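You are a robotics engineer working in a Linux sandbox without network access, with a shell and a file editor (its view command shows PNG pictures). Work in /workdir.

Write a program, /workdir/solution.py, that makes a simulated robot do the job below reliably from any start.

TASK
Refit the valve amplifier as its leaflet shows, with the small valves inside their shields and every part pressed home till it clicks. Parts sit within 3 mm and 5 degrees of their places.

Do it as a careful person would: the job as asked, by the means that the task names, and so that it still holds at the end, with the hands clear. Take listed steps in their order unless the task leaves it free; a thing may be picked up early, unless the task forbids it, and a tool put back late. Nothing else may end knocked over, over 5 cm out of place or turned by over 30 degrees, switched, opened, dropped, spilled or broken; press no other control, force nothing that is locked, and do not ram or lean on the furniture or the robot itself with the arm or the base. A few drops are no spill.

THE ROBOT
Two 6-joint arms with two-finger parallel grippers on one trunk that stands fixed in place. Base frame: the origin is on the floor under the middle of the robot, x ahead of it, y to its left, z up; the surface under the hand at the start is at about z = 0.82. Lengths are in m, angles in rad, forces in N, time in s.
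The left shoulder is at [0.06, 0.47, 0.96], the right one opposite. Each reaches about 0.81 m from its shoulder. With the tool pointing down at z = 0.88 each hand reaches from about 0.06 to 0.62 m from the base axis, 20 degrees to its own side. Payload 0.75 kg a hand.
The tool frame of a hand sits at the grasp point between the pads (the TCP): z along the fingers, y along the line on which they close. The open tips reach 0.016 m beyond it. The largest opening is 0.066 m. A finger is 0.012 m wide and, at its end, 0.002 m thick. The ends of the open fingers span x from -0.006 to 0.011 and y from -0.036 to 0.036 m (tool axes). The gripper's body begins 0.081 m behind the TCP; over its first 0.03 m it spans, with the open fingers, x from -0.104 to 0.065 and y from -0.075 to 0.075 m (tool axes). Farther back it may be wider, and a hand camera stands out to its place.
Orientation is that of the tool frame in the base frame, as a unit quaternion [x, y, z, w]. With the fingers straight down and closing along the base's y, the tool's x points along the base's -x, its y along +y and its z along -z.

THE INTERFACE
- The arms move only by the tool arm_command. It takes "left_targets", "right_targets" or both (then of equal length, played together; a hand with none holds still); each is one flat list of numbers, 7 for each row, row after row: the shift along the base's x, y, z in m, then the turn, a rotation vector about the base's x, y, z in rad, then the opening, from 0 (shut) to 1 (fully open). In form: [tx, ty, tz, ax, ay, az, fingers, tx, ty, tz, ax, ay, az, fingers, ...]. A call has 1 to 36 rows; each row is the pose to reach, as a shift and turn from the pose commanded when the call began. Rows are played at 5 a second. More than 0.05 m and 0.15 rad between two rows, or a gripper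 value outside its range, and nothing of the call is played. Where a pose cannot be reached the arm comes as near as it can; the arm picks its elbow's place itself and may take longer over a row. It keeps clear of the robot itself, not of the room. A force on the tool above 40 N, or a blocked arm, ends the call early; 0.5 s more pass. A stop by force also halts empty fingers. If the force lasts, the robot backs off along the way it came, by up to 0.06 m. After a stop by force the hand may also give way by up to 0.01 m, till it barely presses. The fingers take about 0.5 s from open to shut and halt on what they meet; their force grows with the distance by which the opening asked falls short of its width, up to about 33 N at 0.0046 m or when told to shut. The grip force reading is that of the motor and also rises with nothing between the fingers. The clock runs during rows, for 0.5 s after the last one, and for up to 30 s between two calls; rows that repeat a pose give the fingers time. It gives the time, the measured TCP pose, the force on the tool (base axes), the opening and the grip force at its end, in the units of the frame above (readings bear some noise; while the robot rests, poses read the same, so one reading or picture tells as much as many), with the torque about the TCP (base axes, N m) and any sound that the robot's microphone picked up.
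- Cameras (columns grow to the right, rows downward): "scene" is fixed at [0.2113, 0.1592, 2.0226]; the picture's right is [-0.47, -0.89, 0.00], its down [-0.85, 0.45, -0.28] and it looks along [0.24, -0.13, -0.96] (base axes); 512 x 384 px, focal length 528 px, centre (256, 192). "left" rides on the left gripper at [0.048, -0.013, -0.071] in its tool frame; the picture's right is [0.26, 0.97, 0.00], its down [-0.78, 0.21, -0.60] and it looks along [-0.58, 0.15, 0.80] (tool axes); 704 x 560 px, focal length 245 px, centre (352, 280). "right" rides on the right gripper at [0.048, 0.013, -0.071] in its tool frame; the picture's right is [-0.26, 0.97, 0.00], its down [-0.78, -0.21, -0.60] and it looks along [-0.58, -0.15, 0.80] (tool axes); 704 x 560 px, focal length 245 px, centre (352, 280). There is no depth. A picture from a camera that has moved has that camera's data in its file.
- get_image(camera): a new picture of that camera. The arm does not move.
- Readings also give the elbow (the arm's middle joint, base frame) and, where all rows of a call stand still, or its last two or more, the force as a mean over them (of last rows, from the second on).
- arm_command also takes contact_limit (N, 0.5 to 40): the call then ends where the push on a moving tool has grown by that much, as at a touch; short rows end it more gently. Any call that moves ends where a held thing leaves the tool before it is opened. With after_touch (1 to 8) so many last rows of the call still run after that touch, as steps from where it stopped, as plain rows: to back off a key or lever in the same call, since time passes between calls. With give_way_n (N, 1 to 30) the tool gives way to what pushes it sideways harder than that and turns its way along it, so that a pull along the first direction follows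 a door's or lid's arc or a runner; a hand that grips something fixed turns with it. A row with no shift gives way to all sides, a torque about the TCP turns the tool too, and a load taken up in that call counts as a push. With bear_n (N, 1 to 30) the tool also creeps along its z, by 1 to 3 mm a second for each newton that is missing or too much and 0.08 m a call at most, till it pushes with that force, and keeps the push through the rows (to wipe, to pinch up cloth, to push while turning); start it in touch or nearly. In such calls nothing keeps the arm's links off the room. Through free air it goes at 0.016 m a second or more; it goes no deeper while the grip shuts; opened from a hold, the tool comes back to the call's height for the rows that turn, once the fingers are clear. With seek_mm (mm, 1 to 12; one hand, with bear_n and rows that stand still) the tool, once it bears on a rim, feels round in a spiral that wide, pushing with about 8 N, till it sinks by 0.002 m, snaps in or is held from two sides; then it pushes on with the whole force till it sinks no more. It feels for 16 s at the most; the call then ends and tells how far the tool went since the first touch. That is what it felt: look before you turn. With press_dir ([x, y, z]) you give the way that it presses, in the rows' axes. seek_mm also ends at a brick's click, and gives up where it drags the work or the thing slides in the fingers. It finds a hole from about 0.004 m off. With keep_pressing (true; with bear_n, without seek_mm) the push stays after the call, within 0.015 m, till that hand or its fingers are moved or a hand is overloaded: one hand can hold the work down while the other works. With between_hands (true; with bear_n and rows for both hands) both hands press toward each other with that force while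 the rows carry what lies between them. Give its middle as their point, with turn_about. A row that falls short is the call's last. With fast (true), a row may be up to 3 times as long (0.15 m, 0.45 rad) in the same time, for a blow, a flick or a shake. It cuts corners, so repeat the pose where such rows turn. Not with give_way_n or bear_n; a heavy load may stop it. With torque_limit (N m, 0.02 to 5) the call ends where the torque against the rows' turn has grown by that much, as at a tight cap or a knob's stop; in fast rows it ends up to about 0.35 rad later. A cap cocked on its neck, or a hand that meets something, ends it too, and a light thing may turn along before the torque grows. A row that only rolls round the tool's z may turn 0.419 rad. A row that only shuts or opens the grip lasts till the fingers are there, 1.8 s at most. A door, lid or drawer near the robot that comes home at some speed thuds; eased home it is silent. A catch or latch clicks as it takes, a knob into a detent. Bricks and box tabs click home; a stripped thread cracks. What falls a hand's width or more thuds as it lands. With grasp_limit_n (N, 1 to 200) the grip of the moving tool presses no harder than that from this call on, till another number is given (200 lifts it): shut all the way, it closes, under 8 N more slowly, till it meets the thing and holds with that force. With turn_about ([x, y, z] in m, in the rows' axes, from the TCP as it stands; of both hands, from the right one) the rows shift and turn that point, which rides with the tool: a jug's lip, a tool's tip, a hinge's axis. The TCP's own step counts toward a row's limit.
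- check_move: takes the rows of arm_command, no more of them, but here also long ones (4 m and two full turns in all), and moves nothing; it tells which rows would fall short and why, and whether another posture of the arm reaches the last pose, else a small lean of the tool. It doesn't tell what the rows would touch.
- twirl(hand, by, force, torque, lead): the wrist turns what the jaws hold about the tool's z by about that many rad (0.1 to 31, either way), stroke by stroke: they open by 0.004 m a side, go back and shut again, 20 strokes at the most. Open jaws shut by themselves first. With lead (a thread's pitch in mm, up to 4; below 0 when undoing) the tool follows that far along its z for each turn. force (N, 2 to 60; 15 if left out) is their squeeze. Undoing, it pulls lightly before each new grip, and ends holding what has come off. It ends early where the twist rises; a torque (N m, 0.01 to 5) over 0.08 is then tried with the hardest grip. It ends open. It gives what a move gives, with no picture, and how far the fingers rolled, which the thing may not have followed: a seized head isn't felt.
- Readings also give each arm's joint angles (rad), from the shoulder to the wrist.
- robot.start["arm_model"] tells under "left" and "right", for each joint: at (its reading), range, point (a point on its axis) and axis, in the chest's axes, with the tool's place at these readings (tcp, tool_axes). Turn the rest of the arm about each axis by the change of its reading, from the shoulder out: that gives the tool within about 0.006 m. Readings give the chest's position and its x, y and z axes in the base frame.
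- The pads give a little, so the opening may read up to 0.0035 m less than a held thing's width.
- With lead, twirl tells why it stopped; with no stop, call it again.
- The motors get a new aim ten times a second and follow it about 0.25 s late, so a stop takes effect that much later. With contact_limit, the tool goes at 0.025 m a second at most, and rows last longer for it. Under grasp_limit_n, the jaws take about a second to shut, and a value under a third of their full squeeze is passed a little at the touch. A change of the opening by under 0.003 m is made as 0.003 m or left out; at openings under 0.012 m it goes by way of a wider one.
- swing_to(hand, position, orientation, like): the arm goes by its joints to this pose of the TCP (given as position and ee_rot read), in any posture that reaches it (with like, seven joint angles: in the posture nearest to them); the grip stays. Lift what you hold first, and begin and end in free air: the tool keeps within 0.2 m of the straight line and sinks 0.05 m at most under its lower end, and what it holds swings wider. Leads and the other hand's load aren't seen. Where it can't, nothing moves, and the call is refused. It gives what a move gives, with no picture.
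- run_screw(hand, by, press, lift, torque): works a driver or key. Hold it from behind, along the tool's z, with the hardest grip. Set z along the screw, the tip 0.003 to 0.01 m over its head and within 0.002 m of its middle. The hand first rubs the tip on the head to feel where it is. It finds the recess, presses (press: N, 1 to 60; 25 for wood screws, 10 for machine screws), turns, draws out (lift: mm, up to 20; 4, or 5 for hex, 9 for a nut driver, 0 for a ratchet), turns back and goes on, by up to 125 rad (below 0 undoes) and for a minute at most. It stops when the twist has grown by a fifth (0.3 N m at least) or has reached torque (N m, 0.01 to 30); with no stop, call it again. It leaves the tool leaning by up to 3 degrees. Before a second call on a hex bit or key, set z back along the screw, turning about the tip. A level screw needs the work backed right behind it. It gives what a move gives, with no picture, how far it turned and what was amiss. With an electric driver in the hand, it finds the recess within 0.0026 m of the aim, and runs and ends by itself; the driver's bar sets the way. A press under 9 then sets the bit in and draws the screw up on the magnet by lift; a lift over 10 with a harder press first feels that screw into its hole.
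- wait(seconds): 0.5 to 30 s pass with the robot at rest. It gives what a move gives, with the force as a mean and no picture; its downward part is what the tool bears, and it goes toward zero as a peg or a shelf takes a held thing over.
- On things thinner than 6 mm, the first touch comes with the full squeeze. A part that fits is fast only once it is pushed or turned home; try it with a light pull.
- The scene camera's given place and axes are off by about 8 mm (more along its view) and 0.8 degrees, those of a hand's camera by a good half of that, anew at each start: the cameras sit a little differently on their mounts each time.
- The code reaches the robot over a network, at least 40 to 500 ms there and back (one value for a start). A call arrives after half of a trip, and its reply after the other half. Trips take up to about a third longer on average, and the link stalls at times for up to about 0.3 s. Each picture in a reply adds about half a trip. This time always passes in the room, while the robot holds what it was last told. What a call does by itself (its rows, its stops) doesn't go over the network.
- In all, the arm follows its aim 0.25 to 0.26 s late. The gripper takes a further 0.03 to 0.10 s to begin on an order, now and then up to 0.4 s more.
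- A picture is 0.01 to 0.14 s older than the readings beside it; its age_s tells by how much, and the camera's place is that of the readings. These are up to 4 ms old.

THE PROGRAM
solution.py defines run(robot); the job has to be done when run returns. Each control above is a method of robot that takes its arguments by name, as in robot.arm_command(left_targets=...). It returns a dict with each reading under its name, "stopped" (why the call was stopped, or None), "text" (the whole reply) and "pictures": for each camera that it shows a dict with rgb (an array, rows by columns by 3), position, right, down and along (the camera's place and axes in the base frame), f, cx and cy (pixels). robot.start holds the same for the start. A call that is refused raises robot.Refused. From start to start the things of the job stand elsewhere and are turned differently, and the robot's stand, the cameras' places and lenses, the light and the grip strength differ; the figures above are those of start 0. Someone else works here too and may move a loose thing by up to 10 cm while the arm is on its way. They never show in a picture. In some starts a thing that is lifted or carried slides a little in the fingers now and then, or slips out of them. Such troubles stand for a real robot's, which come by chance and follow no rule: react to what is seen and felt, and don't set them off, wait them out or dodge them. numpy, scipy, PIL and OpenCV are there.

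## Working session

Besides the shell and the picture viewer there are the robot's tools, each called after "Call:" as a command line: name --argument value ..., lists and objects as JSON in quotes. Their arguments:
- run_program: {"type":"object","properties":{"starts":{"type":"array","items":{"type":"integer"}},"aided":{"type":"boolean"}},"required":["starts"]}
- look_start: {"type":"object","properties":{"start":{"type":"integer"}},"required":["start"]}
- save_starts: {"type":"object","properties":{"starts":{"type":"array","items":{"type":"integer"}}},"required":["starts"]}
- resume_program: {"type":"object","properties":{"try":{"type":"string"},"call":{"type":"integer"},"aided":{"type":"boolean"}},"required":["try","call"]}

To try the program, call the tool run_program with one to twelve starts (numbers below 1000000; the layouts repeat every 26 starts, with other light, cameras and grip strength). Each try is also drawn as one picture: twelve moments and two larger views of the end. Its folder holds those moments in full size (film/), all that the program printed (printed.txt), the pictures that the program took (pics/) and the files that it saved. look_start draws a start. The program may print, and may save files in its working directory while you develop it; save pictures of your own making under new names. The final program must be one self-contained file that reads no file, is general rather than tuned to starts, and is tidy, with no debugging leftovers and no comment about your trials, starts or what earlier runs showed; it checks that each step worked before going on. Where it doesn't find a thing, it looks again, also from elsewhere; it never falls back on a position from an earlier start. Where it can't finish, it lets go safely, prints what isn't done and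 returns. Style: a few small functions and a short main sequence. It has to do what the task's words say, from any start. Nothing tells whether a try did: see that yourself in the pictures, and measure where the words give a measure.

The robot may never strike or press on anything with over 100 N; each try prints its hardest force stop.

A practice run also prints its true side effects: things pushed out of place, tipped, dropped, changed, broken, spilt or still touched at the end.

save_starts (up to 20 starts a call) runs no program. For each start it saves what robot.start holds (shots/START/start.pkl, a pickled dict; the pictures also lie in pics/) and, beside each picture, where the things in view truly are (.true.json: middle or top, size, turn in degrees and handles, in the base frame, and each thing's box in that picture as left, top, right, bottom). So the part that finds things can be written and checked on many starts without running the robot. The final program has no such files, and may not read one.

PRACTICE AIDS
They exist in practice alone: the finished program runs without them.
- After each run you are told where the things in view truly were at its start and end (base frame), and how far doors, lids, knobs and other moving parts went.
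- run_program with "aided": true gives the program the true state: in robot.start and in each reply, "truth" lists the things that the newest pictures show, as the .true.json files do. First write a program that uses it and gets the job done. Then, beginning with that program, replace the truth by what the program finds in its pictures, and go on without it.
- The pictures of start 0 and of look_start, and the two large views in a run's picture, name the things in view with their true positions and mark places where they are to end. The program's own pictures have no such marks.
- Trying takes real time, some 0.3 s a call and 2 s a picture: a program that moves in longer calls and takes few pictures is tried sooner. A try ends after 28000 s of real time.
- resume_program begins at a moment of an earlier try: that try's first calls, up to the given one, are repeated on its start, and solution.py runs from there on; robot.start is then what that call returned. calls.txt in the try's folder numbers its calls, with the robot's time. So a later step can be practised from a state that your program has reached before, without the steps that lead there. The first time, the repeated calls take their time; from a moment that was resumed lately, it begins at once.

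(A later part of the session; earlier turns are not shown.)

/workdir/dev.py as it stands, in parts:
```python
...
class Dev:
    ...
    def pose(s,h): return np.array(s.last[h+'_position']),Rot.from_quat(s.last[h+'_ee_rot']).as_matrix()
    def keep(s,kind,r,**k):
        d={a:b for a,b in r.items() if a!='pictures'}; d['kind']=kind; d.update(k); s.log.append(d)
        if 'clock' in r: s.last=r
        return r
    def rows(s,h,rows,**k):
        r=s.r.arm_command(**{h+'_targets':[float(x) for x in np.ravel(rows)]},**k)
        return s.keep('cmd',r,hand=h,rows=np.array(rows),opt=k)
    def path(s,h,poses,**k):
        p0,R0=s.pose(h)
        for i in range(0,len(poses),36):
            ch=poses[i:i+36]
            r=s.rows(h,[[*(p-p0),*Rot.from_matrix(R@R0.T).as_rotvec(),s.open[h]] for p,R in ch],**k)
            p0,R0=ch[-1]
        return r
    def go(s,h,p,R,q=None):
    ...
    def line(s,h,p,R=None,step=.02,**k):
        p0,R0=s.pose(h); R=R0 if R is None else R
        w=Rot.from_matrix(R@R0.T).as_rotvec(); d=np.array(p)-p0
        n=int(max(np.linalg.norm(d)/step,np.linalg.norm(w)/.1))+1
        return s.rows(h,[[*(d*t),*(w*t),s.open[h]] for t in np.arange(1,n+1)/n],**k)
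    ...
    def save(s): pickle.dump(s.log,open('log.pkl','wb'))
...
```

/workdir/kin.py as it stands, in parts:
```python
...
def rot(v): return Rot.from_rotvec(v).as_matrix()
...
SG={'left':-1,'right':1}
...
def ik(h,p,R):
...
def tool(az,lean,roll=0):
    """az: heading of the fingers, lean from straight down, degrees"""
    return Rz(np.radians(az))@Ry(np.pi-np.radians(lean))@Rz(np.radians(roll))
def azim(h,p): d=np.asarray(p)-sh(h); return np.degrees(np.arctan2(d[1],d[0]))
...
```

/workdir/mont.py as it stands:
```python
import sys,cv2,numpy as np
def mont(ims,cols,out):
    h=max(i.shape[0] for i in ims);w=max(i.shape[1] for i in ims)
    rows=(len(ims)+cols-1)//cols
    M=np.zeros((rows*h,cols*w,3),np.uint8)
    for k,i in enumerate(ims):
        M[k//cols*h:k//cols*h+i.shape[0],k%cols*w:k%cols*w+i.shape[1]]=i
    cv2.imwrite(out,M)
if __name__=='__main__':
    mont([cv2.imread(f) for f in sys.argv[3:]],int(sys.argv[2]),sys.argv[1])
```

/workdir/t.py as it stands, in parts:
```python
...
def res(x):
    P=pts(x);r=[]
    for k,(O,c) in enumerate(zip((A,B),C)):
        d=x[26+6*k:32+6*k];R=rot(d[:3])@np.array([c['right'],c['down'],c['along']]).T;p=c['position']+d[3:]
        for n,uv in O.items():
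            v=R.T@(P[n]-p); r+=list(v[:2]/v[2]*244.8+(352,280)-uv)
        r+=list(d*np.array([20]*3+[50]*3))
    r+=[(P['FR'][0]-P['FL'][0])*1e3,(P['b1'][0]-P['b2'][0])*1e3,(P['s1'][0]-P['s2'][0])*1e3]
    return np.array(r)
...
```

```bash
cd /workdir; cat > vis.py <<'E'
import numpy as np,cv2,pickle,itertools
from kin import *
from scipy.optimize import least_squares
from scipy.ndimage import map_coordinates,maximum_filter
class Cam:
    def __init__(s,p,R,f,rgb=None,c=(351.5,279.5)): s.p=np.array(p,float);s.R=np.array(R);s.f=f;s.rgb=rgb;s.c=np.array(c)
    @staticmethod
    def of(P):
        R=np.array([P['right'],P['down'],P['along']]).T;u,_,v=np.linalg.svd(R)
        return Cam(P['position'],u@v,P['f'],P['rgb'],(P['cx']-.5,P['cy']-.5))
    def px(s,X):
        v=(np.asarray(X)-s.p)@s.R
        return v[...,:2]/np.maximum(v[...,2:],1e-3)*s.f+s.c
    def ray(s,uv):
        uv=np.asarray(uv,float);return np.concatenate([(uv-s.c)/s.f,np.ones(uv.shape[:-1]+(1,))],-1)@s.R.T
    def hit(s,uv,z):
        d=s.ray(uv);return s.p+d*((z-s.p[2])/d[...,2:])
    def moved(s,d): return Cam(s.p+d[3:6],rot(d[:3])@s.R,s.f,s.rgb,s.c)
def rect(cam,img,x0,x1,y0,y1,z,res=.001):
    X,Y=np.meshgrid(np.arange(x0,x1,res),np.arange(y0,y1,res),indexing='ij')
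    uv=cam.px(np.stack([X,Y,X*0+z],-1)).astype(np.float32)
    return cv2.remap(img,uv[...,0],uv[...,1],cv2.INTER_LINEAR)
RING=np.array([[45,25,14.5,8.5],[45,-41,14.5,8.5],[-9,-21,14.5,8.5],[-9,-91,14.5,8.5],[-9,108,10.5,6.3],[-9,49,10.5,6.3],[-59,108,10.5,6.3]])/1e3
def rings(cam,c,zt=.87):
    x0,y0=c[0]-.16,c[1]-.22
    g=rect(cam,cam.rgb[...,0].astype(np.float32),x0,x0+.32,y0,y0+.44,zt)
    r=np.hypot(*np.mgrid[-18:19,-18:19]);out=[]
    for big,(ro,ri) in enumerate([(10.5,6.3),(14.5,8.5)]):
        n=int(ro+3);rr=r[18-n:19+n,18-n:19+n]
        T=cv2.GaussianBlur(np.where(rr<ri,0,np.where(rr<ro,1,.4)).astype(np.float32),(0,0),1.2)
        S=cv2.matchTemplate(g+np.random.rand(*g.shape).astype(np.float32)*8,T,cv2.TM_CCOEFF_NORMED)
        I=np.argwhere((S==maximum_filter(S,11))&(S>.5))
        out+=[(x0+(i+n)*.001,y0+(j+n)*.001,big,S[i,j]) for i,j in I]
    return np.array(sorted(out,key=lambda a:-a[3])[:25]).reshape(-1,4)
def coarse(cam,c):
    K=rings(cam,c);M=RING[:,0]+1j*RING[:,1];Z=K[:,0]+1j*K[:,1];big=RING[:,2]>.012;best=(0,None)
    for a,b in itertools.combinations(range(7),2):
        for i in np.where(K[:,2]==big[a])[0]:
            for j in np.where(K[:,2]==big[b])[0]:
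                m=(Z[i]-Z[j])/(M[a]-M[b])
                if abs(m-1)>.25: continue
                d=np.abs((Z[i]+m*(M-M[a]))[:,None]-Z)+(K[:,2]!=big[:,None])
                k=d.argmin(1);d=d.min(1);sc=(K[k,3]*np.clip(1-(d/.012)**2,0,1)).sum()
                if sc>best[0]: best=(sc,k,d<.012)
    if best[1] is None or best[2].sum()<4: return None
    uv=cam.px(np.c_[K[best[1],:2],np.full(7,.87)])[best[2]];X=np.c_[RING[:,:2]+c[:2],np.full(7,.87)][best[2]]
    o=least_squares(lambda d:np.r_[(cam.moved(d).px(X)-uv).ravel(),d*np.array([15]*3+[70]*3)],np.zeros(6),loss='soft_l1')
    return cam.moved(o.x),best[2]
def edge_search(cam,img,X,N,w):
    """X points, N 3D normals pointing to the darker side"""
    uv=cam.px(X);T=np.cross(N,[0,0,1.]) if N.ndim==2 else None
    t=cam.px(X+T*1e-4)-uv;t/=np.linalg.norm(t,axis=1,keepdims=True);n=np.c_[t[:,1],-t[:,0]]
    n*=np.sign(((cam.px(X+N*1e-4)-uv)*n).sum(1))[:,None]
    s=np.arange(-w-1,w+1.01,.25);P=uv[:,None]+n[:,None]*s[:,None]
    v=map_coordinates(img,[P[...,1],P[...,0]],order=1,cval=np.nan);g=np.nan_to_num(v[:,:-8]-v[:,8:])
    k=g.argmax(1);gm=g.max(1);wt=np.clip(g-.7*gm[:,None],0,None)*(abs(np.arange(g.shape[1])-k[:,None])<8)
    off=(wt*s[4:-4]).sum(1)/(wt.sum(1)+1e-9)
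    return uv+n*off[:,None],n,gm*(k>0)*(k<g.shape[1]-1)
def load(run):
    return [e for e in pickle.load(open(f'runs/{run}/log.pkl','rb')) if e['kind']=='pic']
E
cat > ba1.py <<'E'
from vis import *
from mont import mont
import sys
from scipy.sparse import lil_matrix
np.set_printoptions(precision=2,suppress=True,linewidth=170)
a=np.linspace(0,2*np.pi,24,endpoint=False);U=np.c_[np.cos(a),np.sin(a),0*a]
c=np.array([.58,-.005,0])
def model(G):
    X=[];N=[]
    for k in range(7):
        for j,sg in((2,1),(3,-1)):
            X.append(c+[G[k,0],G[k,1],.87]+U*G[k,j]);N.append(U*sg)
    return np.concatenate(X),np.concatenate(N)
for run in sys.argv[1:]:
  for h in('right','left'):
    L=[e for e in load(run) if e['cam']==h];V=[]
    for e in L:
        cam=Cam.of(e['pic']);r=coarse(cam,c)
        if r is not None: V.append(dict(e=e,cam0=cam,cam=r[0],vis=np.repeat(r[1],48),g=cv2.GaussianBlur(cam.rgb[...,0].astype(np.float32),(0,0),.7)))
    G=RING.copy();f=244.8;k1=0
    def proj(cam,X,f,k1):
        v=(X-cam.p)@cam.R;v=v[:,:2]/v[:,2:];return v*(1+k1*(v*v).sum(1,keepdims=True))*f+cam.c
    for it,w in enumerate((3,2,2)):
        X,N=model(G)
        for v in V:
            v['uv'],v['n'],g=edge_search(v['cam'],v['g'],X,N,w);v['ok']=(g>20)&v['vis']
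        def res(x):
            G2=G+x[:28].reshape(7,4)*1e-3;X,_=model(G2);r=[]
            for i,v in enumerate(V):
                d=x[31+6*i:37+6*i]*1e-3
                r.append((((proj(v['cam'].moved(d),X,f+x[28],x[29]*.01)-v['uv'])*v['n']).sum(1)+x[30])[v['ok']])
            return np.r_[np.concatenate(r),(G2-RING)[:,:2].ravel()*300]
        n=[v['ok'].sum() for v in V];S=lil_matrix((sum(n)+14,31+6*len(V)));S[:,:31]=1;o=0
        for i,k in enumerate(n):S[o:o+k,31+6*i:37+6*i]=1;o+=k
        x=np.zeros(31+6*len(V))
        for _ in range(4):
            r=res(x);J=np.stack([(res(x+np.eye(len(x))[i]*.01)-r)/.01 for i in range(len(x))],1);W=1/(1+(r/.6)**2)
            x-=np.linalg.solve(J.T@(J*W[:,None])+1e-4*np.eye(len(x)),J.T@(W*r))
        G+=x[:28].reshape(7,4)*1e-3;f+=x[28]
        for i,v in enumerate(V):v['cam']=v['cam'].moved(x[31+6*i:37+6*i]*1e-3);v['cam'].f=f
    print(run,h,len(V),'f',f,'k1',x[29]*.01,'bias',x[30],'mad',np.median(abs(r)));print((G*1e3).T)
    pickle.dump([dict(state=v['e']['state'],cam0=v['cam0'],cam=v['cam'],n=v['ok'].sum()) for v in V],open(f'v/ba_{run}_{h}.pkl','wb'))
    for v in V[:16:2]: print(v['ok'].sum(),(v['cam'].p-v['cam0'].p)*1e3,np.degrees(Rot.from_matrix(v['cam'].R@v['cam0'].R.T).as_rotvec()))
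E
time python ba1.py 005_start16 005_start21
```

```text
005_start16 right 7 f 246.75769040956857 k1 0.007692353589156927 bias 0.5794416258361513 mad 0.11209108824334713
[[ 45.46  45.76  -9.36  -9.27  -9.31  -9.26 -58.92]
 [ 25.15 -41.22 -20.75 -90.64 107.5   48.61 108.34]
 [ 15.33  15.53  15.61  15.89  10.29  10.39  10.41]
 [ 10.89  10.95  10.99  10.92   7.4    7.53   7.47]]
330 [ 5.31 -0.55  7.27] [ 1.7   3.52 -0.28]
333 [ 7.21 -3.02  5.13] [1.78 3.68 0.31]
235 [ 8.65 -1.54  3.76] [-0.    4.62 -0.58]
333 [ 6.15 -1.65  4.32] [ 1.1   4.08 -0.56]
005_start16 left 16 f 246.51187669947223 k1 0.0016279288877118342 bias 0.4124537495172683 mad 0.14598282684581237
[[ 45.07  45.16  -9.13  -9.06  -9.21  -9.14 -58.69]
 [ 25.49 -41.   -21.24 -90.88 108.01  48.42 108.18]
 [ 15.59  15.64  15.75  15.71  10.73  10.7   10.79]
 [ 10.53  10.56  10.57  10.56   7.29   7.32   7.32]]
330 [-4.77 -1.    2.54] [ 0.68 -0.91 -3.17]
336 [ 0.04 -0.61  2.04] [ 0.34 -1.24 -2.16]
336 [ 3.81 -2.73 -0.35] [ 0.88 -1.9  -2.56]
336 [ 4.26 -2.8   0.02] [ 1.15 -2.11 -2.39]
334 [ 3.18 -2.75  0.01] [ 2.02 -2.19 -1.76]
288 [ 3.02 -0.2  -0.9 ] [ 0.36 -1.3  -2.19]
320 [ 2.43 -6.37 -1.59] [ 1.23 -2.29 -1.92]
336 [ 1.99 -2.62  2.52] [ 1.06 -1.78 -2.62]
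005_start21 right 16 f 245.72116042555973 k1 0.0012458715385946057 bias 0.5877185717236705 mad 0.11330371766504699
[[ 45.33  45.54  -9.25  -9.23  -9.24  -9.23 -58.89]
 [ 25.25 -41.22 -20.9  -90.68 107.73  48.58 108.23]
 [ 15.47  15.58  15.66  15.87  10.51  10.52  10.53]
 [ 10.59  10.74  10.79  10.84   7.21   7.36   7.29]]
288 [-5.87  1.95  1.49] [-0.17  1.49 -1.49]
336 [-5.24  3.17 -1.95] [ 0.2   1.47 -1.64]
282 [-4.73 -2.85  1.44] [ 0.32  1.48 -0.95]
331 [-4.89 -3.36  1.06] [ 0.29  1.34 -1.08]
327 [-6.37  1.88 -0.07] [ 0.15  1.45 -1.62]
330 [-4.12  5.49 -0.85] [ 0.48  1.41 -1.86]
336 [-4.13 -1.88  1.98] [ 0.04  1.6  -0.88]
322 [-6.02  3.1  -3.44] [ 0.49  1.17 -2.42]
005_start21 left 16 f 248.45098189727992 k1 0.003684639636163666 bias 1.0444648786623683 mad 0.11919754265882615
[[ 44.57  44.84  -8.94  -8.78  -9.16  -9.09 -58.41]
 [ 25.59 -40.88 -21.46 -91.16 108.09  48.47 108.36]
 [ 15.    15.01  15.23  15.14  10.4   10.31  10.43]
 [ 10.62  10.69  10.76  10.77   7.46   7.39   7.57]]
312 [-18.02 -10.57   4.39] [-0.99 -0.18 -0.48]
336 [-13.25  -9.71   8.22] [-0.65 -0.48  0.79]
328 [-10.21   2.48   4.5 ] [ 0.29 -0.26  0.15]
334 [-8.47  5.64  2.  ] [ 0.42 -0.26 -0.01]
325 [-8.69  7.25  0.02] [1.21 0.15 0.14]
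308 [-9.29 -2.4   7.59] [ 0.2  -0.09  0.92]
301 [-6.72  6.2  -0.2 ] [ 0.88 -0.63  0.68]
329 [-12.06   1.53   4.2 ] [ 0.01  0.17 -0.32]
real	0m6.347s
user	0m9.497s
sys	0m0.411s
```

```bash
cd /workdir; python - <<'E'
s=open('vis.py').read()
s=s.replace("[[45,25,14.5,8.5],[45,-41,14.5,8.5],[-9,-21,14.5,8.5],[-9,-91,14.5,8.5],[-9,108,10.5,6.3],[-9,49,10.5,6.3],[-59,108,10.5,6.3]]","[[45.3,25.3,15.5,10.3],[45.3,-41,15.5,10.3],[-9.2,-21,15.5,10.3],[-9.2,-90.8,15.5,10.3],[-9.2,108,10.6,7],[-9.2,48.5,10.6,7],[-58.8,108,10.6,7]]").replace("[(10.5,6.3),(14.5,8.5)]","[(10.6,7),(15.5,10.3)]")
open('vis.py','w').write(s)
s=open('ba1.py').read()
s=s.replace("(G2-RING)[:,:2].ravel()*300]","(G2-RING)[:,:2].ravel()*300,x[28]*1e3,x[29]*1e3]").replace("    for v in V[:16:2]","    for v in V[:0]")
open('ba1.py','w').write(s)
E
python ba1.py 005_start16 005_start21 | grep -v "^ \[\|^\[\["
cat > am.py <<'E'
from vis import *
import sys,glob
np.set_printoptions(precision=2,suppress=True,linewidth=170)
def chain(h,q):
    s=SG[h];R=np.eye(3);p=sh(h);P=[];A=[]
    for i,(ax,t) in enumerate([((0,0,s),(0,0,0)),((0,1,0),(.0595,0,.3)),((0,1,0),(0,0,.2)),((0,0,s),(0,0,.1)),((0,1,0),(0,0,.105)),((0,0,s),(0,0,.095))]):
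        P.append(p);A.append(R@ax);R=R@rot(np.array(ax)*q[i]);p=p+R@t
    return p,R,np.array(P),np.array(A)
def grav(h,q):
    p,R,P,A=chain(h,q)
    C=[(P[1]+P[2])/2,(P[2]+P[3])/2,(P[3]+P[4])/2,(P[4]+P[5])/2,P[5]+R@[-.015,0,-.02]];m=[.8,.32,.4,.25,.75];first=[1,2,3,4,5]
    return np.array([sum(A[j]@np.cross(c-P[j],[0,0,-9.81*mm]) for c,mm,f in zip(C,m,first) if f>=j) for j in range(6)])
if __name__=='__main__':
 for f in sorted(glob.glob('v/ba_*.pkl')):
    h=f.split('_')[-1][:-4];V=pickle.load(open(f,'rb'))
    for v in V:
        st=v['state'];v['p']=np.array(st[h+'_position']);v['R']=Rot.from_quat(st[h+'_ee_rot']).as_matrix();v['q']=np.delete(st[h+'_joint angles'],2);v['t']=grav(h,v['q']);v['ch']=chain(h,v['q'])
    def res(x,mode):
        r=[]
        for v in V:
            dq=x[6:12]*(mode>0)+x[12:18]*v['t']*(mode>1)
            _,_,P,A=v['ch'];c=v['cam0']
            w=A.T@dq+v['R']@x[:3];t=np.cross(A,c.p-P).T@dq+v['R']@x[3:6]
            d=Rot.from_matrix(v['cam'].R@c.R.T).as_rotvec()-w
            tt=v['cam'].p-c.p-t
            r.append(np.r_[np.degrees(d),(tt+np.cross(d,v['p']-c.p))*1e3,(tt+np.cross(d,[.58,0,.87]-c.p))*1e3])
        return np.array(r)
    print(f,len(V))
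    for mode in(0,1,2):
        o=least_squares(lambda x:np.r_[(res(x,mode)*[4,4,4,0,0,0,1,1,1]).ravel(),x*np.array([100]*3+[100]*3+[20]*6+[30]*6)],np.zeros(18))
        print(mode,res(o.x,mode).std(0),'mount',np.degrees(o.x[:3]),o.x[3:6]*1e3,'dq',np.degrees(o.x[6:12]),'k',np.degrees(o.x[12:]))
 print(np.array([v['t'] for v in V[:5]]))
E
python am.py
```

```text
005_start16 right 16 f 244.79999996476766 k1 1.2773528596680763e-08 bias 0.4435279645305589 mad 0.12374945695309386
005_start16 left 16 f 244.8000016352702 k1 -1.1027952831220069e-08 bias 0.41593915669187115 mad 0.14560362983271657
005_start21 right 16 f 244.80000100835647 k1 -8.363482844005271e-09 bias 0.5897474257418838 mad 0.11241446462867857
005_start21 left 16 f 244.80000258053227 k1 -1.6106859046201936e-08 bias 0.9914724508063542 mad 0.12767047403451193
v/ba_005_start16_left.pkl 16
0 [0.87 0.25 0.62 2.82 1.6  2.04 3.6  4.83 3.37] mount [ 0.29 -0.72  2.9 ] [-3.21  0.34  3.07] dq [0. 0. 0. 0. 0. 0.] k [0. 0. 0. 0. 0. 0.]
1 [0.07 0.19 0.1  0.7  0.54 0.77 0.51 0.46 0.42] mount [0.15 0.09 0.05] [-3.6   2.91  3.52] dq [ 0.9  -0.09  0.24 -1.47 -1.14 -1.33] k [0. 0. 0. 0. 0. 0.]
2 [0.08 0.14 0.09 0.61 0.57 0.69 0.42 0.42 0.35] mount [0.19 0.02 0.04] [-4.08  2.88  3.96] dq [ 0.92 -0.33 -0.84 -1.58 -1.12 -1.27] k [ 0.    0.02  0.27  0.52 -0.1   0.08]
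v/ba_005_start16_right.pkl 16
0 [ 2.    0.75  1.8   4.91  2.63  4.14  7.59 11.4   9.6 ] mount [-1.11  1.77  2.31] [-4.91 -7.97  4.41] dq [0. 0. 0. 0. 0. 0.] k [0. 0. 0. 0. 0. 0.]
1 [0.14 0.09 0.19 0.81 0.69 0.78 0.65 0.56 0.85] mount [-0.19  0.21  0.01] [-7.82 -2.44  3.35] dq [-1.61  0.66 -0.88  3.14  2.82 -0.21] k [0. 0. 0. 0. 0. 0.]
2 [0.16 0.09 0.14 0.92 0.67 0.47 0.74 0.51 0.51] mount [-0.23  0.07  0.01] [-7.87 -2.35  2.94] dq [-1.61  1.37 -0.83  3.11  2.98 -0.19] k [-0.   -0.07 -0.05  0.29 -0.04 -0.34]
v/ba_005_start21_left.pkl 16
0 [0.65 0.21 0.47 2.8  1.74 2.18 2.97 3.82 3.62] mount [-0.17 -0.13 -0.11] [ 5.63 -4.65 -5.89] dq [0. 0. 0. 0. 0. 0.] k [0. 0. 0. 0. 0. 0.]
1 [0.12 0.24 0.16 0.81 0.7  1.11 0.53 0.35 0.62] mount [-0.21  0.4  -0.07] [ 5.67 -0.06 -6.9 ] dq [ 0.83  0.28 -0.13 -1.41 -0.65  1.49] k [0. 0. 0. 0. 0. 0.]
2 [0.14 0.21 0.14 0.78 0.8  0.98 0.49 0.44 0.53] mount [-0.18  0.39 -0.07] [ 5.44 -0.03 -6.69] dq [ 0.85  0.15 -1.44 -1.49 -0.57  1.54] k [-0.    0.01  0.31  0.27 -0.37  0.11]
v/ba_005_start21_right.pkl 16
0 [0.5  0.19 0.48 0.4  0.65 1.86 1.13 2.57 3.04] mount [-0.04  0.67  1.7 ] [ 2.91  5.16 -0.63] dq [0. 0. 0. 0. 0. 0.] k [0. 0. 0. 0. 0. 0.]
1 [0.1  0.15 0.11 0.67 0.32 1.02 0.31 0.23 0.66] mount [0.27 0.23 0.03] [ 2.3   5.01 -3.3 ] dq [-0.33  0.57 -0.47  0.86  0.6   1.1 ] k [0. 0. 0. 0. 0. 0.]
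2 [0.11 0.14 0.09 0.69 0.33 0.98 0.32 0.27 0.61] mount [0.26 0.19 0.03] [ 2.31  5.02 -3.46] dq [-0.33  0.81 -0.14  0.85  0.65  1.12] k [-0.   -0.02 -0.09  0.07 -0.02 -0.29]
[[ 0.    9.1   4.57  0.03  0.38 -0.01]
 [ 0.    6.73  4.6  -0.39  0.3   0.03]
 [ 0.    9.    4.73  0.22  0.47 -0.  ]
 [ 0.    9.11  4.53 -0.43  0.29  0.02]
 [ 0.    8.99  4.49 -0.43  0.22  0.02]]
```

```bash
cd /workdir; cat > t.py <<'E'
from am import *
for run in('005_start16','005_start21'):
  L=pickle.load(open(f'runs/{run}/log.pkl','rb'));S=pickle.load(open(f'shots/{run[-2:]}/start.pkl','rb'))
  for h in('right','left'):
    def rd(e): return np.array(e[h+'_position']),Rot.from_quat(e[h+'_ee_rot']).as_matrix(),np.delete(e[h+'_joint angles'],2)
    p,R,q=rd(S);D=[]
    for e in L:
        if e['kind']!='cmd' or e['hand']!=h: continue
        r=e['rows'][-1];p=p+r[:3];R=rot(r[3:6])@R
        pm,Rm,qm=rd(e);Q=ik(h,p,R)
        if not Q or e['stopped']: print('x',e['stopped']);continue
        qc=min(Q,key=lambda a:abs(a-qm).sum());_,_,P,A=chain(h,qm)
        tau=np.array([A[j]@(np.cross(pm-P[j],e[h+'_force'])+e[h+'_wrist_torque']) for j in range(6)])
        D.append(np.r_[qc-qm,np.sign(qm-q),grav(h,qm),tau,(fk(h,qm)[0]-pm)*1e3]);q=qm
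    D=np.array(D);print(run,h,'fk err',D[:,24:].mean(0),D[:,24:].std(0))
    for j in range(6):
        X=np.c_[D[:,6+j],D[:,12+j],np.ones(len(D))];c=np.linalg.lstsq(X,D[:,j],rcond=None)[0]
        X2=np.c_[D[:,18+j],D[:,12+j],np.ones(len(D))];c2=np.linalg.lstsq(X2,D[:,j],rcond=None)[0]
        print(j,c*1e3,'%.1f'%((X@c-D[:,j]).std()*1e3),c2*1e3,'%.1f'%((X2@c2-D[:,j]).std()*1e3),'tau*dir %.2f'%np.mean(D[:,18+j]*D[:,6+j]))
print(np.c_[D[:,:6]*1e3,D[:,6:12]].round())
print(L[2]['text'])
E
python t.py
```

```text
005_start16 right fk err [-0.05  0.01 -0.2 ] [0.21 0.29 0.29]
0 [ 2.11  0.   -7.32] 4.6 [-0.31  0.   -7.36] 5.1 tau*dir -0.07
1 [13.7  -3.44 16.78] 10.4 [  5.14   0.02 -12.32] 15.0 tau*dir 0.31
2 [  8.23 -56.02 248.31] 16.7 [ -4.28 -58.88 262.54] 16.6 tau*dir -1.89
3 [ 2.76 11.37 13.77] 5.9 [-6.43  5.72 13.3 ] 6.3 tau*dir 0.01
4 [  3.06  74.26 -26.18] 16.8 [  0.71  69.7  -25.87] 17.0 tau*dir 0.66
5 [  4.31 146.15  -8.96] 8.8 [-61.51 129.12  -9.29] 9.1 tau*dir -0.05
005_start16 left fk err [ 0.02 -0.08 -0.21] [0.28 0.23 0.32]
0 [ 2.39  0.   -4.78] 2.4 [-1.96  0.   -5.21] 3.1 tau*dir -0.34
1 [ 8.61 -3.2   8.41] 4.6 [ 0.42 -2.05 -0.74] 9.5 tau*dir 0.06
2 [  8.82 -48.96 216.05] 8.6 [ -3.01 -36.92 162.37] 9.8 tau*dir -1.98
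3 [  1.77 -15.03  15.59] 11.5 [-24.   -13.88  16.79] 10.9 tau*dir 0.00
4 [  0.28  41.91 -18.78] 9.6 [ -1.    37.27 -17.44] 9.5 tau*dir 0.91
5 [  9.35 -49.14  -9.89] 13.1 [-107.57 -115.92   -9.45] 14.5 tau*dir -0.06
005_start21 right fk err [ 0.01 -0.06 -0.36] [0.28 0.23 0.35]
0 [0.65 0.   5.86] 4.0 [2.62 0.   5.67] 3.7 tau*dir -0.03
1 [12.73 -4.49 22.12] 10.7 [ 0.01 -0.43 -9.75] 14.9 tau*dir 0.47
2 [  4.14 -16.4   82.31] 19.7 [ -1.55 -16.55  83.54] 19.8 tau*dir -2.22
3 [  4.57  18.5  -14.99] 8.4 [  4.06   9.99 -16.57] 9.0 tau*dir -0.03
4 [  0.42 -26.67  -5.31] 19.2 [ -0.08 -26.51  -5.48] 19.2 tau*dir 0.85
5 [   8.87 -519.56   13.84] 7.4 [-150.43 -379.5    13.61] 7.3 tau*dir -0.05
005_start21 left fk err [-0.06 -0.1  -0.34] [0.3  0.27 0.34]
0 [ 4.87  0.   -9.27] 5.0 [ -5.91   0.   -10.36] 6.2 tau*dir -0.26
1 [ 8.69 -4.34 19.45] 6.9 [ 2.17 -2.5   4.38] 10.3 tau*dir 0.24
2 [  5.68 -58.96 264.64] 11.1 [ -2.65 -57.88 260.05] 11.2 tau*dir -1.93
3 [  4.94 -11.53  21.12] 17.0 [-25.83 -14.64  22.45] 16.8 tau*dir -0.02
4 [  0.88  64.45 -28.21] 14.4 [ -1.46  57.69 -26.62] 14.3 tau*dir 0.87
5 [  11.32 -228.5   -16.47] 18.4 [-206.55 -311.79  -16.42] 19.7 tau*dir -0.04
[[-11. -14.  15.  23. -19. -16.   1.  -1.   1.  -1.  -1.   1.]
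 [ -6. -16.  14. -12. -37.  20.   1.   1.  -1.  -1.  -1.   1.]
 [-16.  -9.  -0.  48.   2. -52.  -1.  -1.   1.   1.  -1.  -1.]
 [ -2. -23.  22.   9. -35.  10.   1.   1.  -1.  -1.   1.   1.]
 [-15. -32.   7.  16. -19. -11.  -1.  -1.   1.  -1.  -1.  -1.]
 [-11. -20.  -5.  33.  -3. -32.  -1.  -1.   1.   1.  -1.  -1.]
 [ -4. -15.   5.  -4. -32.  10.   1.   1.  -1.  -1.   1.   1.]
 [-14. -14.  -1.  32.  -1. -37.  -1.  -1.   1.   1.  -1.  -1.]
 [ -5.  -4. -10.   9. -13.  -3.   1.   1.  -1.  -1.   1.   1.]
 [-12.  -7.  -9.  12.  25. -19.  -1.  -1.   1.   1.  -1.  -1.]
 [  5.   8. -33. -13.  21.  13.   1.   1.  -1.  -1.   1.   1.]
 [ -2. -10.   2.  18. -16.  -1.   1.   1.  -1.  -1.   1.   1.]
 [ -9. -25.  -6.  23.  -3. -18.  -1.  -1.   1.   1.  -1.  -1.]
 [ -6. -19. -15.   2.  15.  -7.  -1.  -1.   1.   1.  -1.  -1.]
 [ -5. -25.   3.  25.  -3. -15.   1.  -1.   1.  -1.   1.   1.]
 [ -9. -22.   8.  54. -22. -55.   1.  -1.   1.  -1.  -1.   1.]
 [-16.  11.  -9.  44.  15. -47.  -1.   1.   1.   1.   1.  -1.]
 [-28.  -4.  11.  22.  -4. -25.  -1.  -1.   1.  -1.   1.   1.]]
taken
```

```bash
cd /workdir; cat > solution.py <<'E'
import sys; sys.path.insert(0,'/workdir')
from dev import *
def run(robot):
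    D=Dev(robot); rng=np.random.default_rng(1); t0=time.time()
    def swing(h,p,R):
        q=[q for q in ik(h,p,R) if q[4]>0][0]
        r=robot.swing_to(hand=h,position=list(p),orientation=list(Rot.from_matrix(R).as_quat()),like=list(np.insert(q,2,0)))
        D.keep('swing',r,hand=h,p=np.array(p),R=R)
    try:
      h='right'
      D.go('left',(0.3,.5,1.08),tool(0,15))
      swing(h,(.5,-.15,1.0),tool(36,40))
      for k in range(2): D.rows(h,[[0,0,0,0,0,0,1]])
      for ax in (np.array([-.59,.81,0]),np.array([0,0,1]),np.array([.81,.59,0])):
        for sg in [1]*5+[-1]*9+[1]*4:
            D.rows(h,[[*(ax*sg*.003),0,0,0,1]])
      for ax in (np.array([-.59,.81,0]),np.array([0,0,1])):
        for sg in [1]*3+[-1]*6+[1]*3:
            D.rows(h,[[0,0,0,*(ax*sg*.015),1]])
      for h in('right','left'):
        s=SG[h];n=0
        swing(h,(.35,-s*.3,1.05),tool(s*30,15))
        pc,Rc=np.array((.35,-s*.3,1.05)),tool(s*30,15)
        while n<22:
            p=np.array([rng.uniform(.3,.6),-s*rng.uniform(-.02,.45),rng.uniform(1.0,1.05)])
            R=tool(azim(h,p)+rng.uniform(-40,40),rng.uniform(0,60),0)
            Q=[q for q in ik(h,p,R) if q[4]>.3 and q[2]>.5 and abs(q[3])<1.5 and abs(q[5])<2]
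            if not Q: continue
            D.go(h,p,R,Q[0]); n+=1
            D.line(h,D.pose(h)[0]+rng.normal(0,.01,3))
        D.go(h,(0.3,-s*.5,1.08),tool(0,15))
    finally:
        D.save(); print(time.time()-t0)
E
```

```text
(no output)
```

Call:
run_program --starts '[16,21]'

```text
start 16: the program ran to its end; ended at 270 s after 174 calls; force stops 0; side effects: none; picture: runs/006_start16/film.png
truly, at the start (base frame, m): red-based valve middle [0.601, 0.34, 0.878], turned -100.0 degrees; blue capacitor middle [0.589, 0.269, 0.861], turned -100.0 degrees; black-based valve middle [0.577, 0.198, 0.872], turned -100.0 degrees; black-based valve middle [0.52, 0.208, 0.872], turned -100.0 degrees; small valve middle [0.544, 0.35, 0.858], turned -100.0 degrees; small valve middle [0.532, 0.279, 0.858], turned -100.0 degrees; valve shield middle [0.587, -0.212, 0.87], turned -80.0 degrees; valve shield middle [0.599, -0.282, 0.87], turned -80.0 degrees; red pilot jewel middle [0.611, -0.353, 0.846], turned -80.0 degrees; cream knob middle [0.526, -0.239, 0.847], turned 154.0 degrees; brown knob middle [0.54, -0.319, 0.847], turned 43.0 degrees; brown knob middle [0.559, -0.387, 0.847], turned -112.0 degrees; padded envelope middle [0.35, -0.81, 0.827], turned -88.0 degrees; thank-you card middle [0.58, -0.71, 0.82], turned -90.0 degrees; postal scale power switch middle [0.524, 0.645, 0.851], turned to -10.0 degrees (shut -10.0, open 10.0); postal scale tare button middle [0.525, 0.48, 0.849], slid to -0.0 (shut 0.0, open 0.003)
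truly, at the end (base frame, m): red-based valve middle [0.601, 0.34, 0.878], turned -100.0 degrees; blue capacitor middle [0.589, 0.269, 0.861], turned -100.0 degrees; black-based valve middle [0.577, 0.198, 0.872], turned -100.0 degrees; black-based valve middle [0.52, 0.208, 0.872], turned -100.0 degrees; small valve middle [0.544, 0.35, 0.858], turned -100.0 degrees; small valve middle [0.532, 0.279, 0.858], turned -100.0 degrees; valve shield middle [0.587, -0.212, 0.87], turned -80.0 degrees; valve shield middle [0.599, -0.282, 0.87], turned -80.0 degrees; red pilot jewel middle [0.611, -0.353, 0.846], turned -80.0 degrees; cream knob middle [0.526, -0.239, 0.847], turned 154.0 degrees; brown knob middle [0.54, -0.319, 0.847], turned 43.0 degrees; brown knob middle [0.559, -0.387, 0.847], turned -112.0 degrees; postal scale tare button middle [0.525, 0.48, 0.849], slid to -0.0 (shut 0.0, open 0.003); postal scale power switch middle [0.524, 0.645, 0.851], turned to -10.0 degrees (shut -10.0, open 10.0); padded envelope middle [0.35, -0.81, 0.827], turned -88.0 degrees; knob board middle [0.571, -0.287, 0.829], turned -80.0 degrees
truly, parts that move: postal scale power switch turns from -10 (shut) to 10 (open) degrees: -10 at the start, -10 to -10 on the way, -10 at the end; postal scale tare button slides from 0 (shut) to 3 (open) mm: -0 at the start, -0 to -0 on the way, -0 at the end; barcode scanner power switch turns from -10 (shut) to 10 (open) degrees: -10 at the start, -10 to -10 on the way, -10 at the end
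203.49393463134766

start 21: the program ran to its end; ended at 219 s after 174 calls; force stops 0; side effects: none; picture: runs/006_start21/film.png
truly, at the start (base frame, m): red-based valve middle [0.564, 0.347, 0.878], turned -91.0 degrees; blue capacitor middle [0.562, 0.275, 0.861], turned -91.0 degrees; black-based valve middle [0.56, 0.203, 0.872], turned -91.0 degrees; black-based valve middle [0.502, 0.204, 0.872], turned -91.0 degrees; small valve middle [0.506, 0.348, 0.858], turned -91.0 degrees; small valve middle [0.504, 0.276, 0.858], turned -91.0 degrees; valve shield middle [0.657, -0.192, 0.852], turned 27.0 degrees; valve shield middle [0.644, -0.319, 0.852], turned 124.0 degrees; red pilot jewel middle [0.575, -0.405, 0.829], turned 87.0 degrees; cream knob middle [0.594, -0.233, 0.847], turned -70.0 degrees; brown knob middle [0.566, -0.319, 0.847], turned 100.0 degrees; brown knob middle [0.578, -0.357, 0.847], turned -90.0 degrees; postal scale power switch middle [0.524, 0.645, 0.851], turned to -10.0 degrees (shut -10.0, open 10.0); amplifier chassis middle [0.58, -0.005, 0.864], turned -90.0 degrees; knob board middle [0.607, -0.285, 0.829], turned -90.0 degrees; postal scale tare button middle [0.525, 0.48, 0.849], slid to -0.0 (shut 0.0, open 0.003)
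truly, at the end (base frame, m): red-based valve middle [0.564, 0.347, 0.878], turned -91.0 degrees; blue capacitor middle [0.562, 0.275, 0.861], turned -91.0 degrees; black-based valve middle [0.56, 0.203, 0.872], turned -91.0 degrees; black-based valve middle [0.502, 0.204, 0.872], turned -91.0 degrees; small valve middle [0.506, 0.348, 0.858], turned -91.0 degrees; small valve middle [0.504, 0.276, 0.858], turned -91.0 degrees; valve shield middle [0.657, -0.192, 0.852], turned 27.0 degrees; valve shield middle [0.644, -0.319, 0.852], turned 124.0 degrees; red pilot jewel middle [0.575, -0.405, 0.829], turned 87.0 degrees; cream knob middle [0.594, -0.233, 0.847], turned -70.0 degrees; brown knob middle [0.566, -0.319, 0.847], turned 100.0 degrees; brown knob middle [0.578, -0.357, 0.847], turned -90.0 degrees; postal scale tare button middle [0.525, 0.48, 0.849], slid to -0.0 (shut 0.0, open 0.003); postal scale power switch middle [0.524, 0.645, 0.851], turned to -10.0 degrees (shut -10.0, open 10.0); padded envelope middle [0.35, -0.81, 0.827], turned -88.0 degrees; valve board middle [0.533, 0.275, 0.829], turned -91.0 degrees
truly, parts that move: postal scale power switch turns from -10 (shut) to 10 (open) degrees: -10 at the start, -10 to -10 on the way, -10 at the end; postal scale tare button slides from 0 (shut) to 3 (open) mm: -0 at the start, -0 to -0 on the way, -0 at the end; barcode scanner power switch turns from -10 (shut) to 10 (open) degrees: -10 at the start, -10 to -10 on the way, -10 at the end
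169.57040691375732
```

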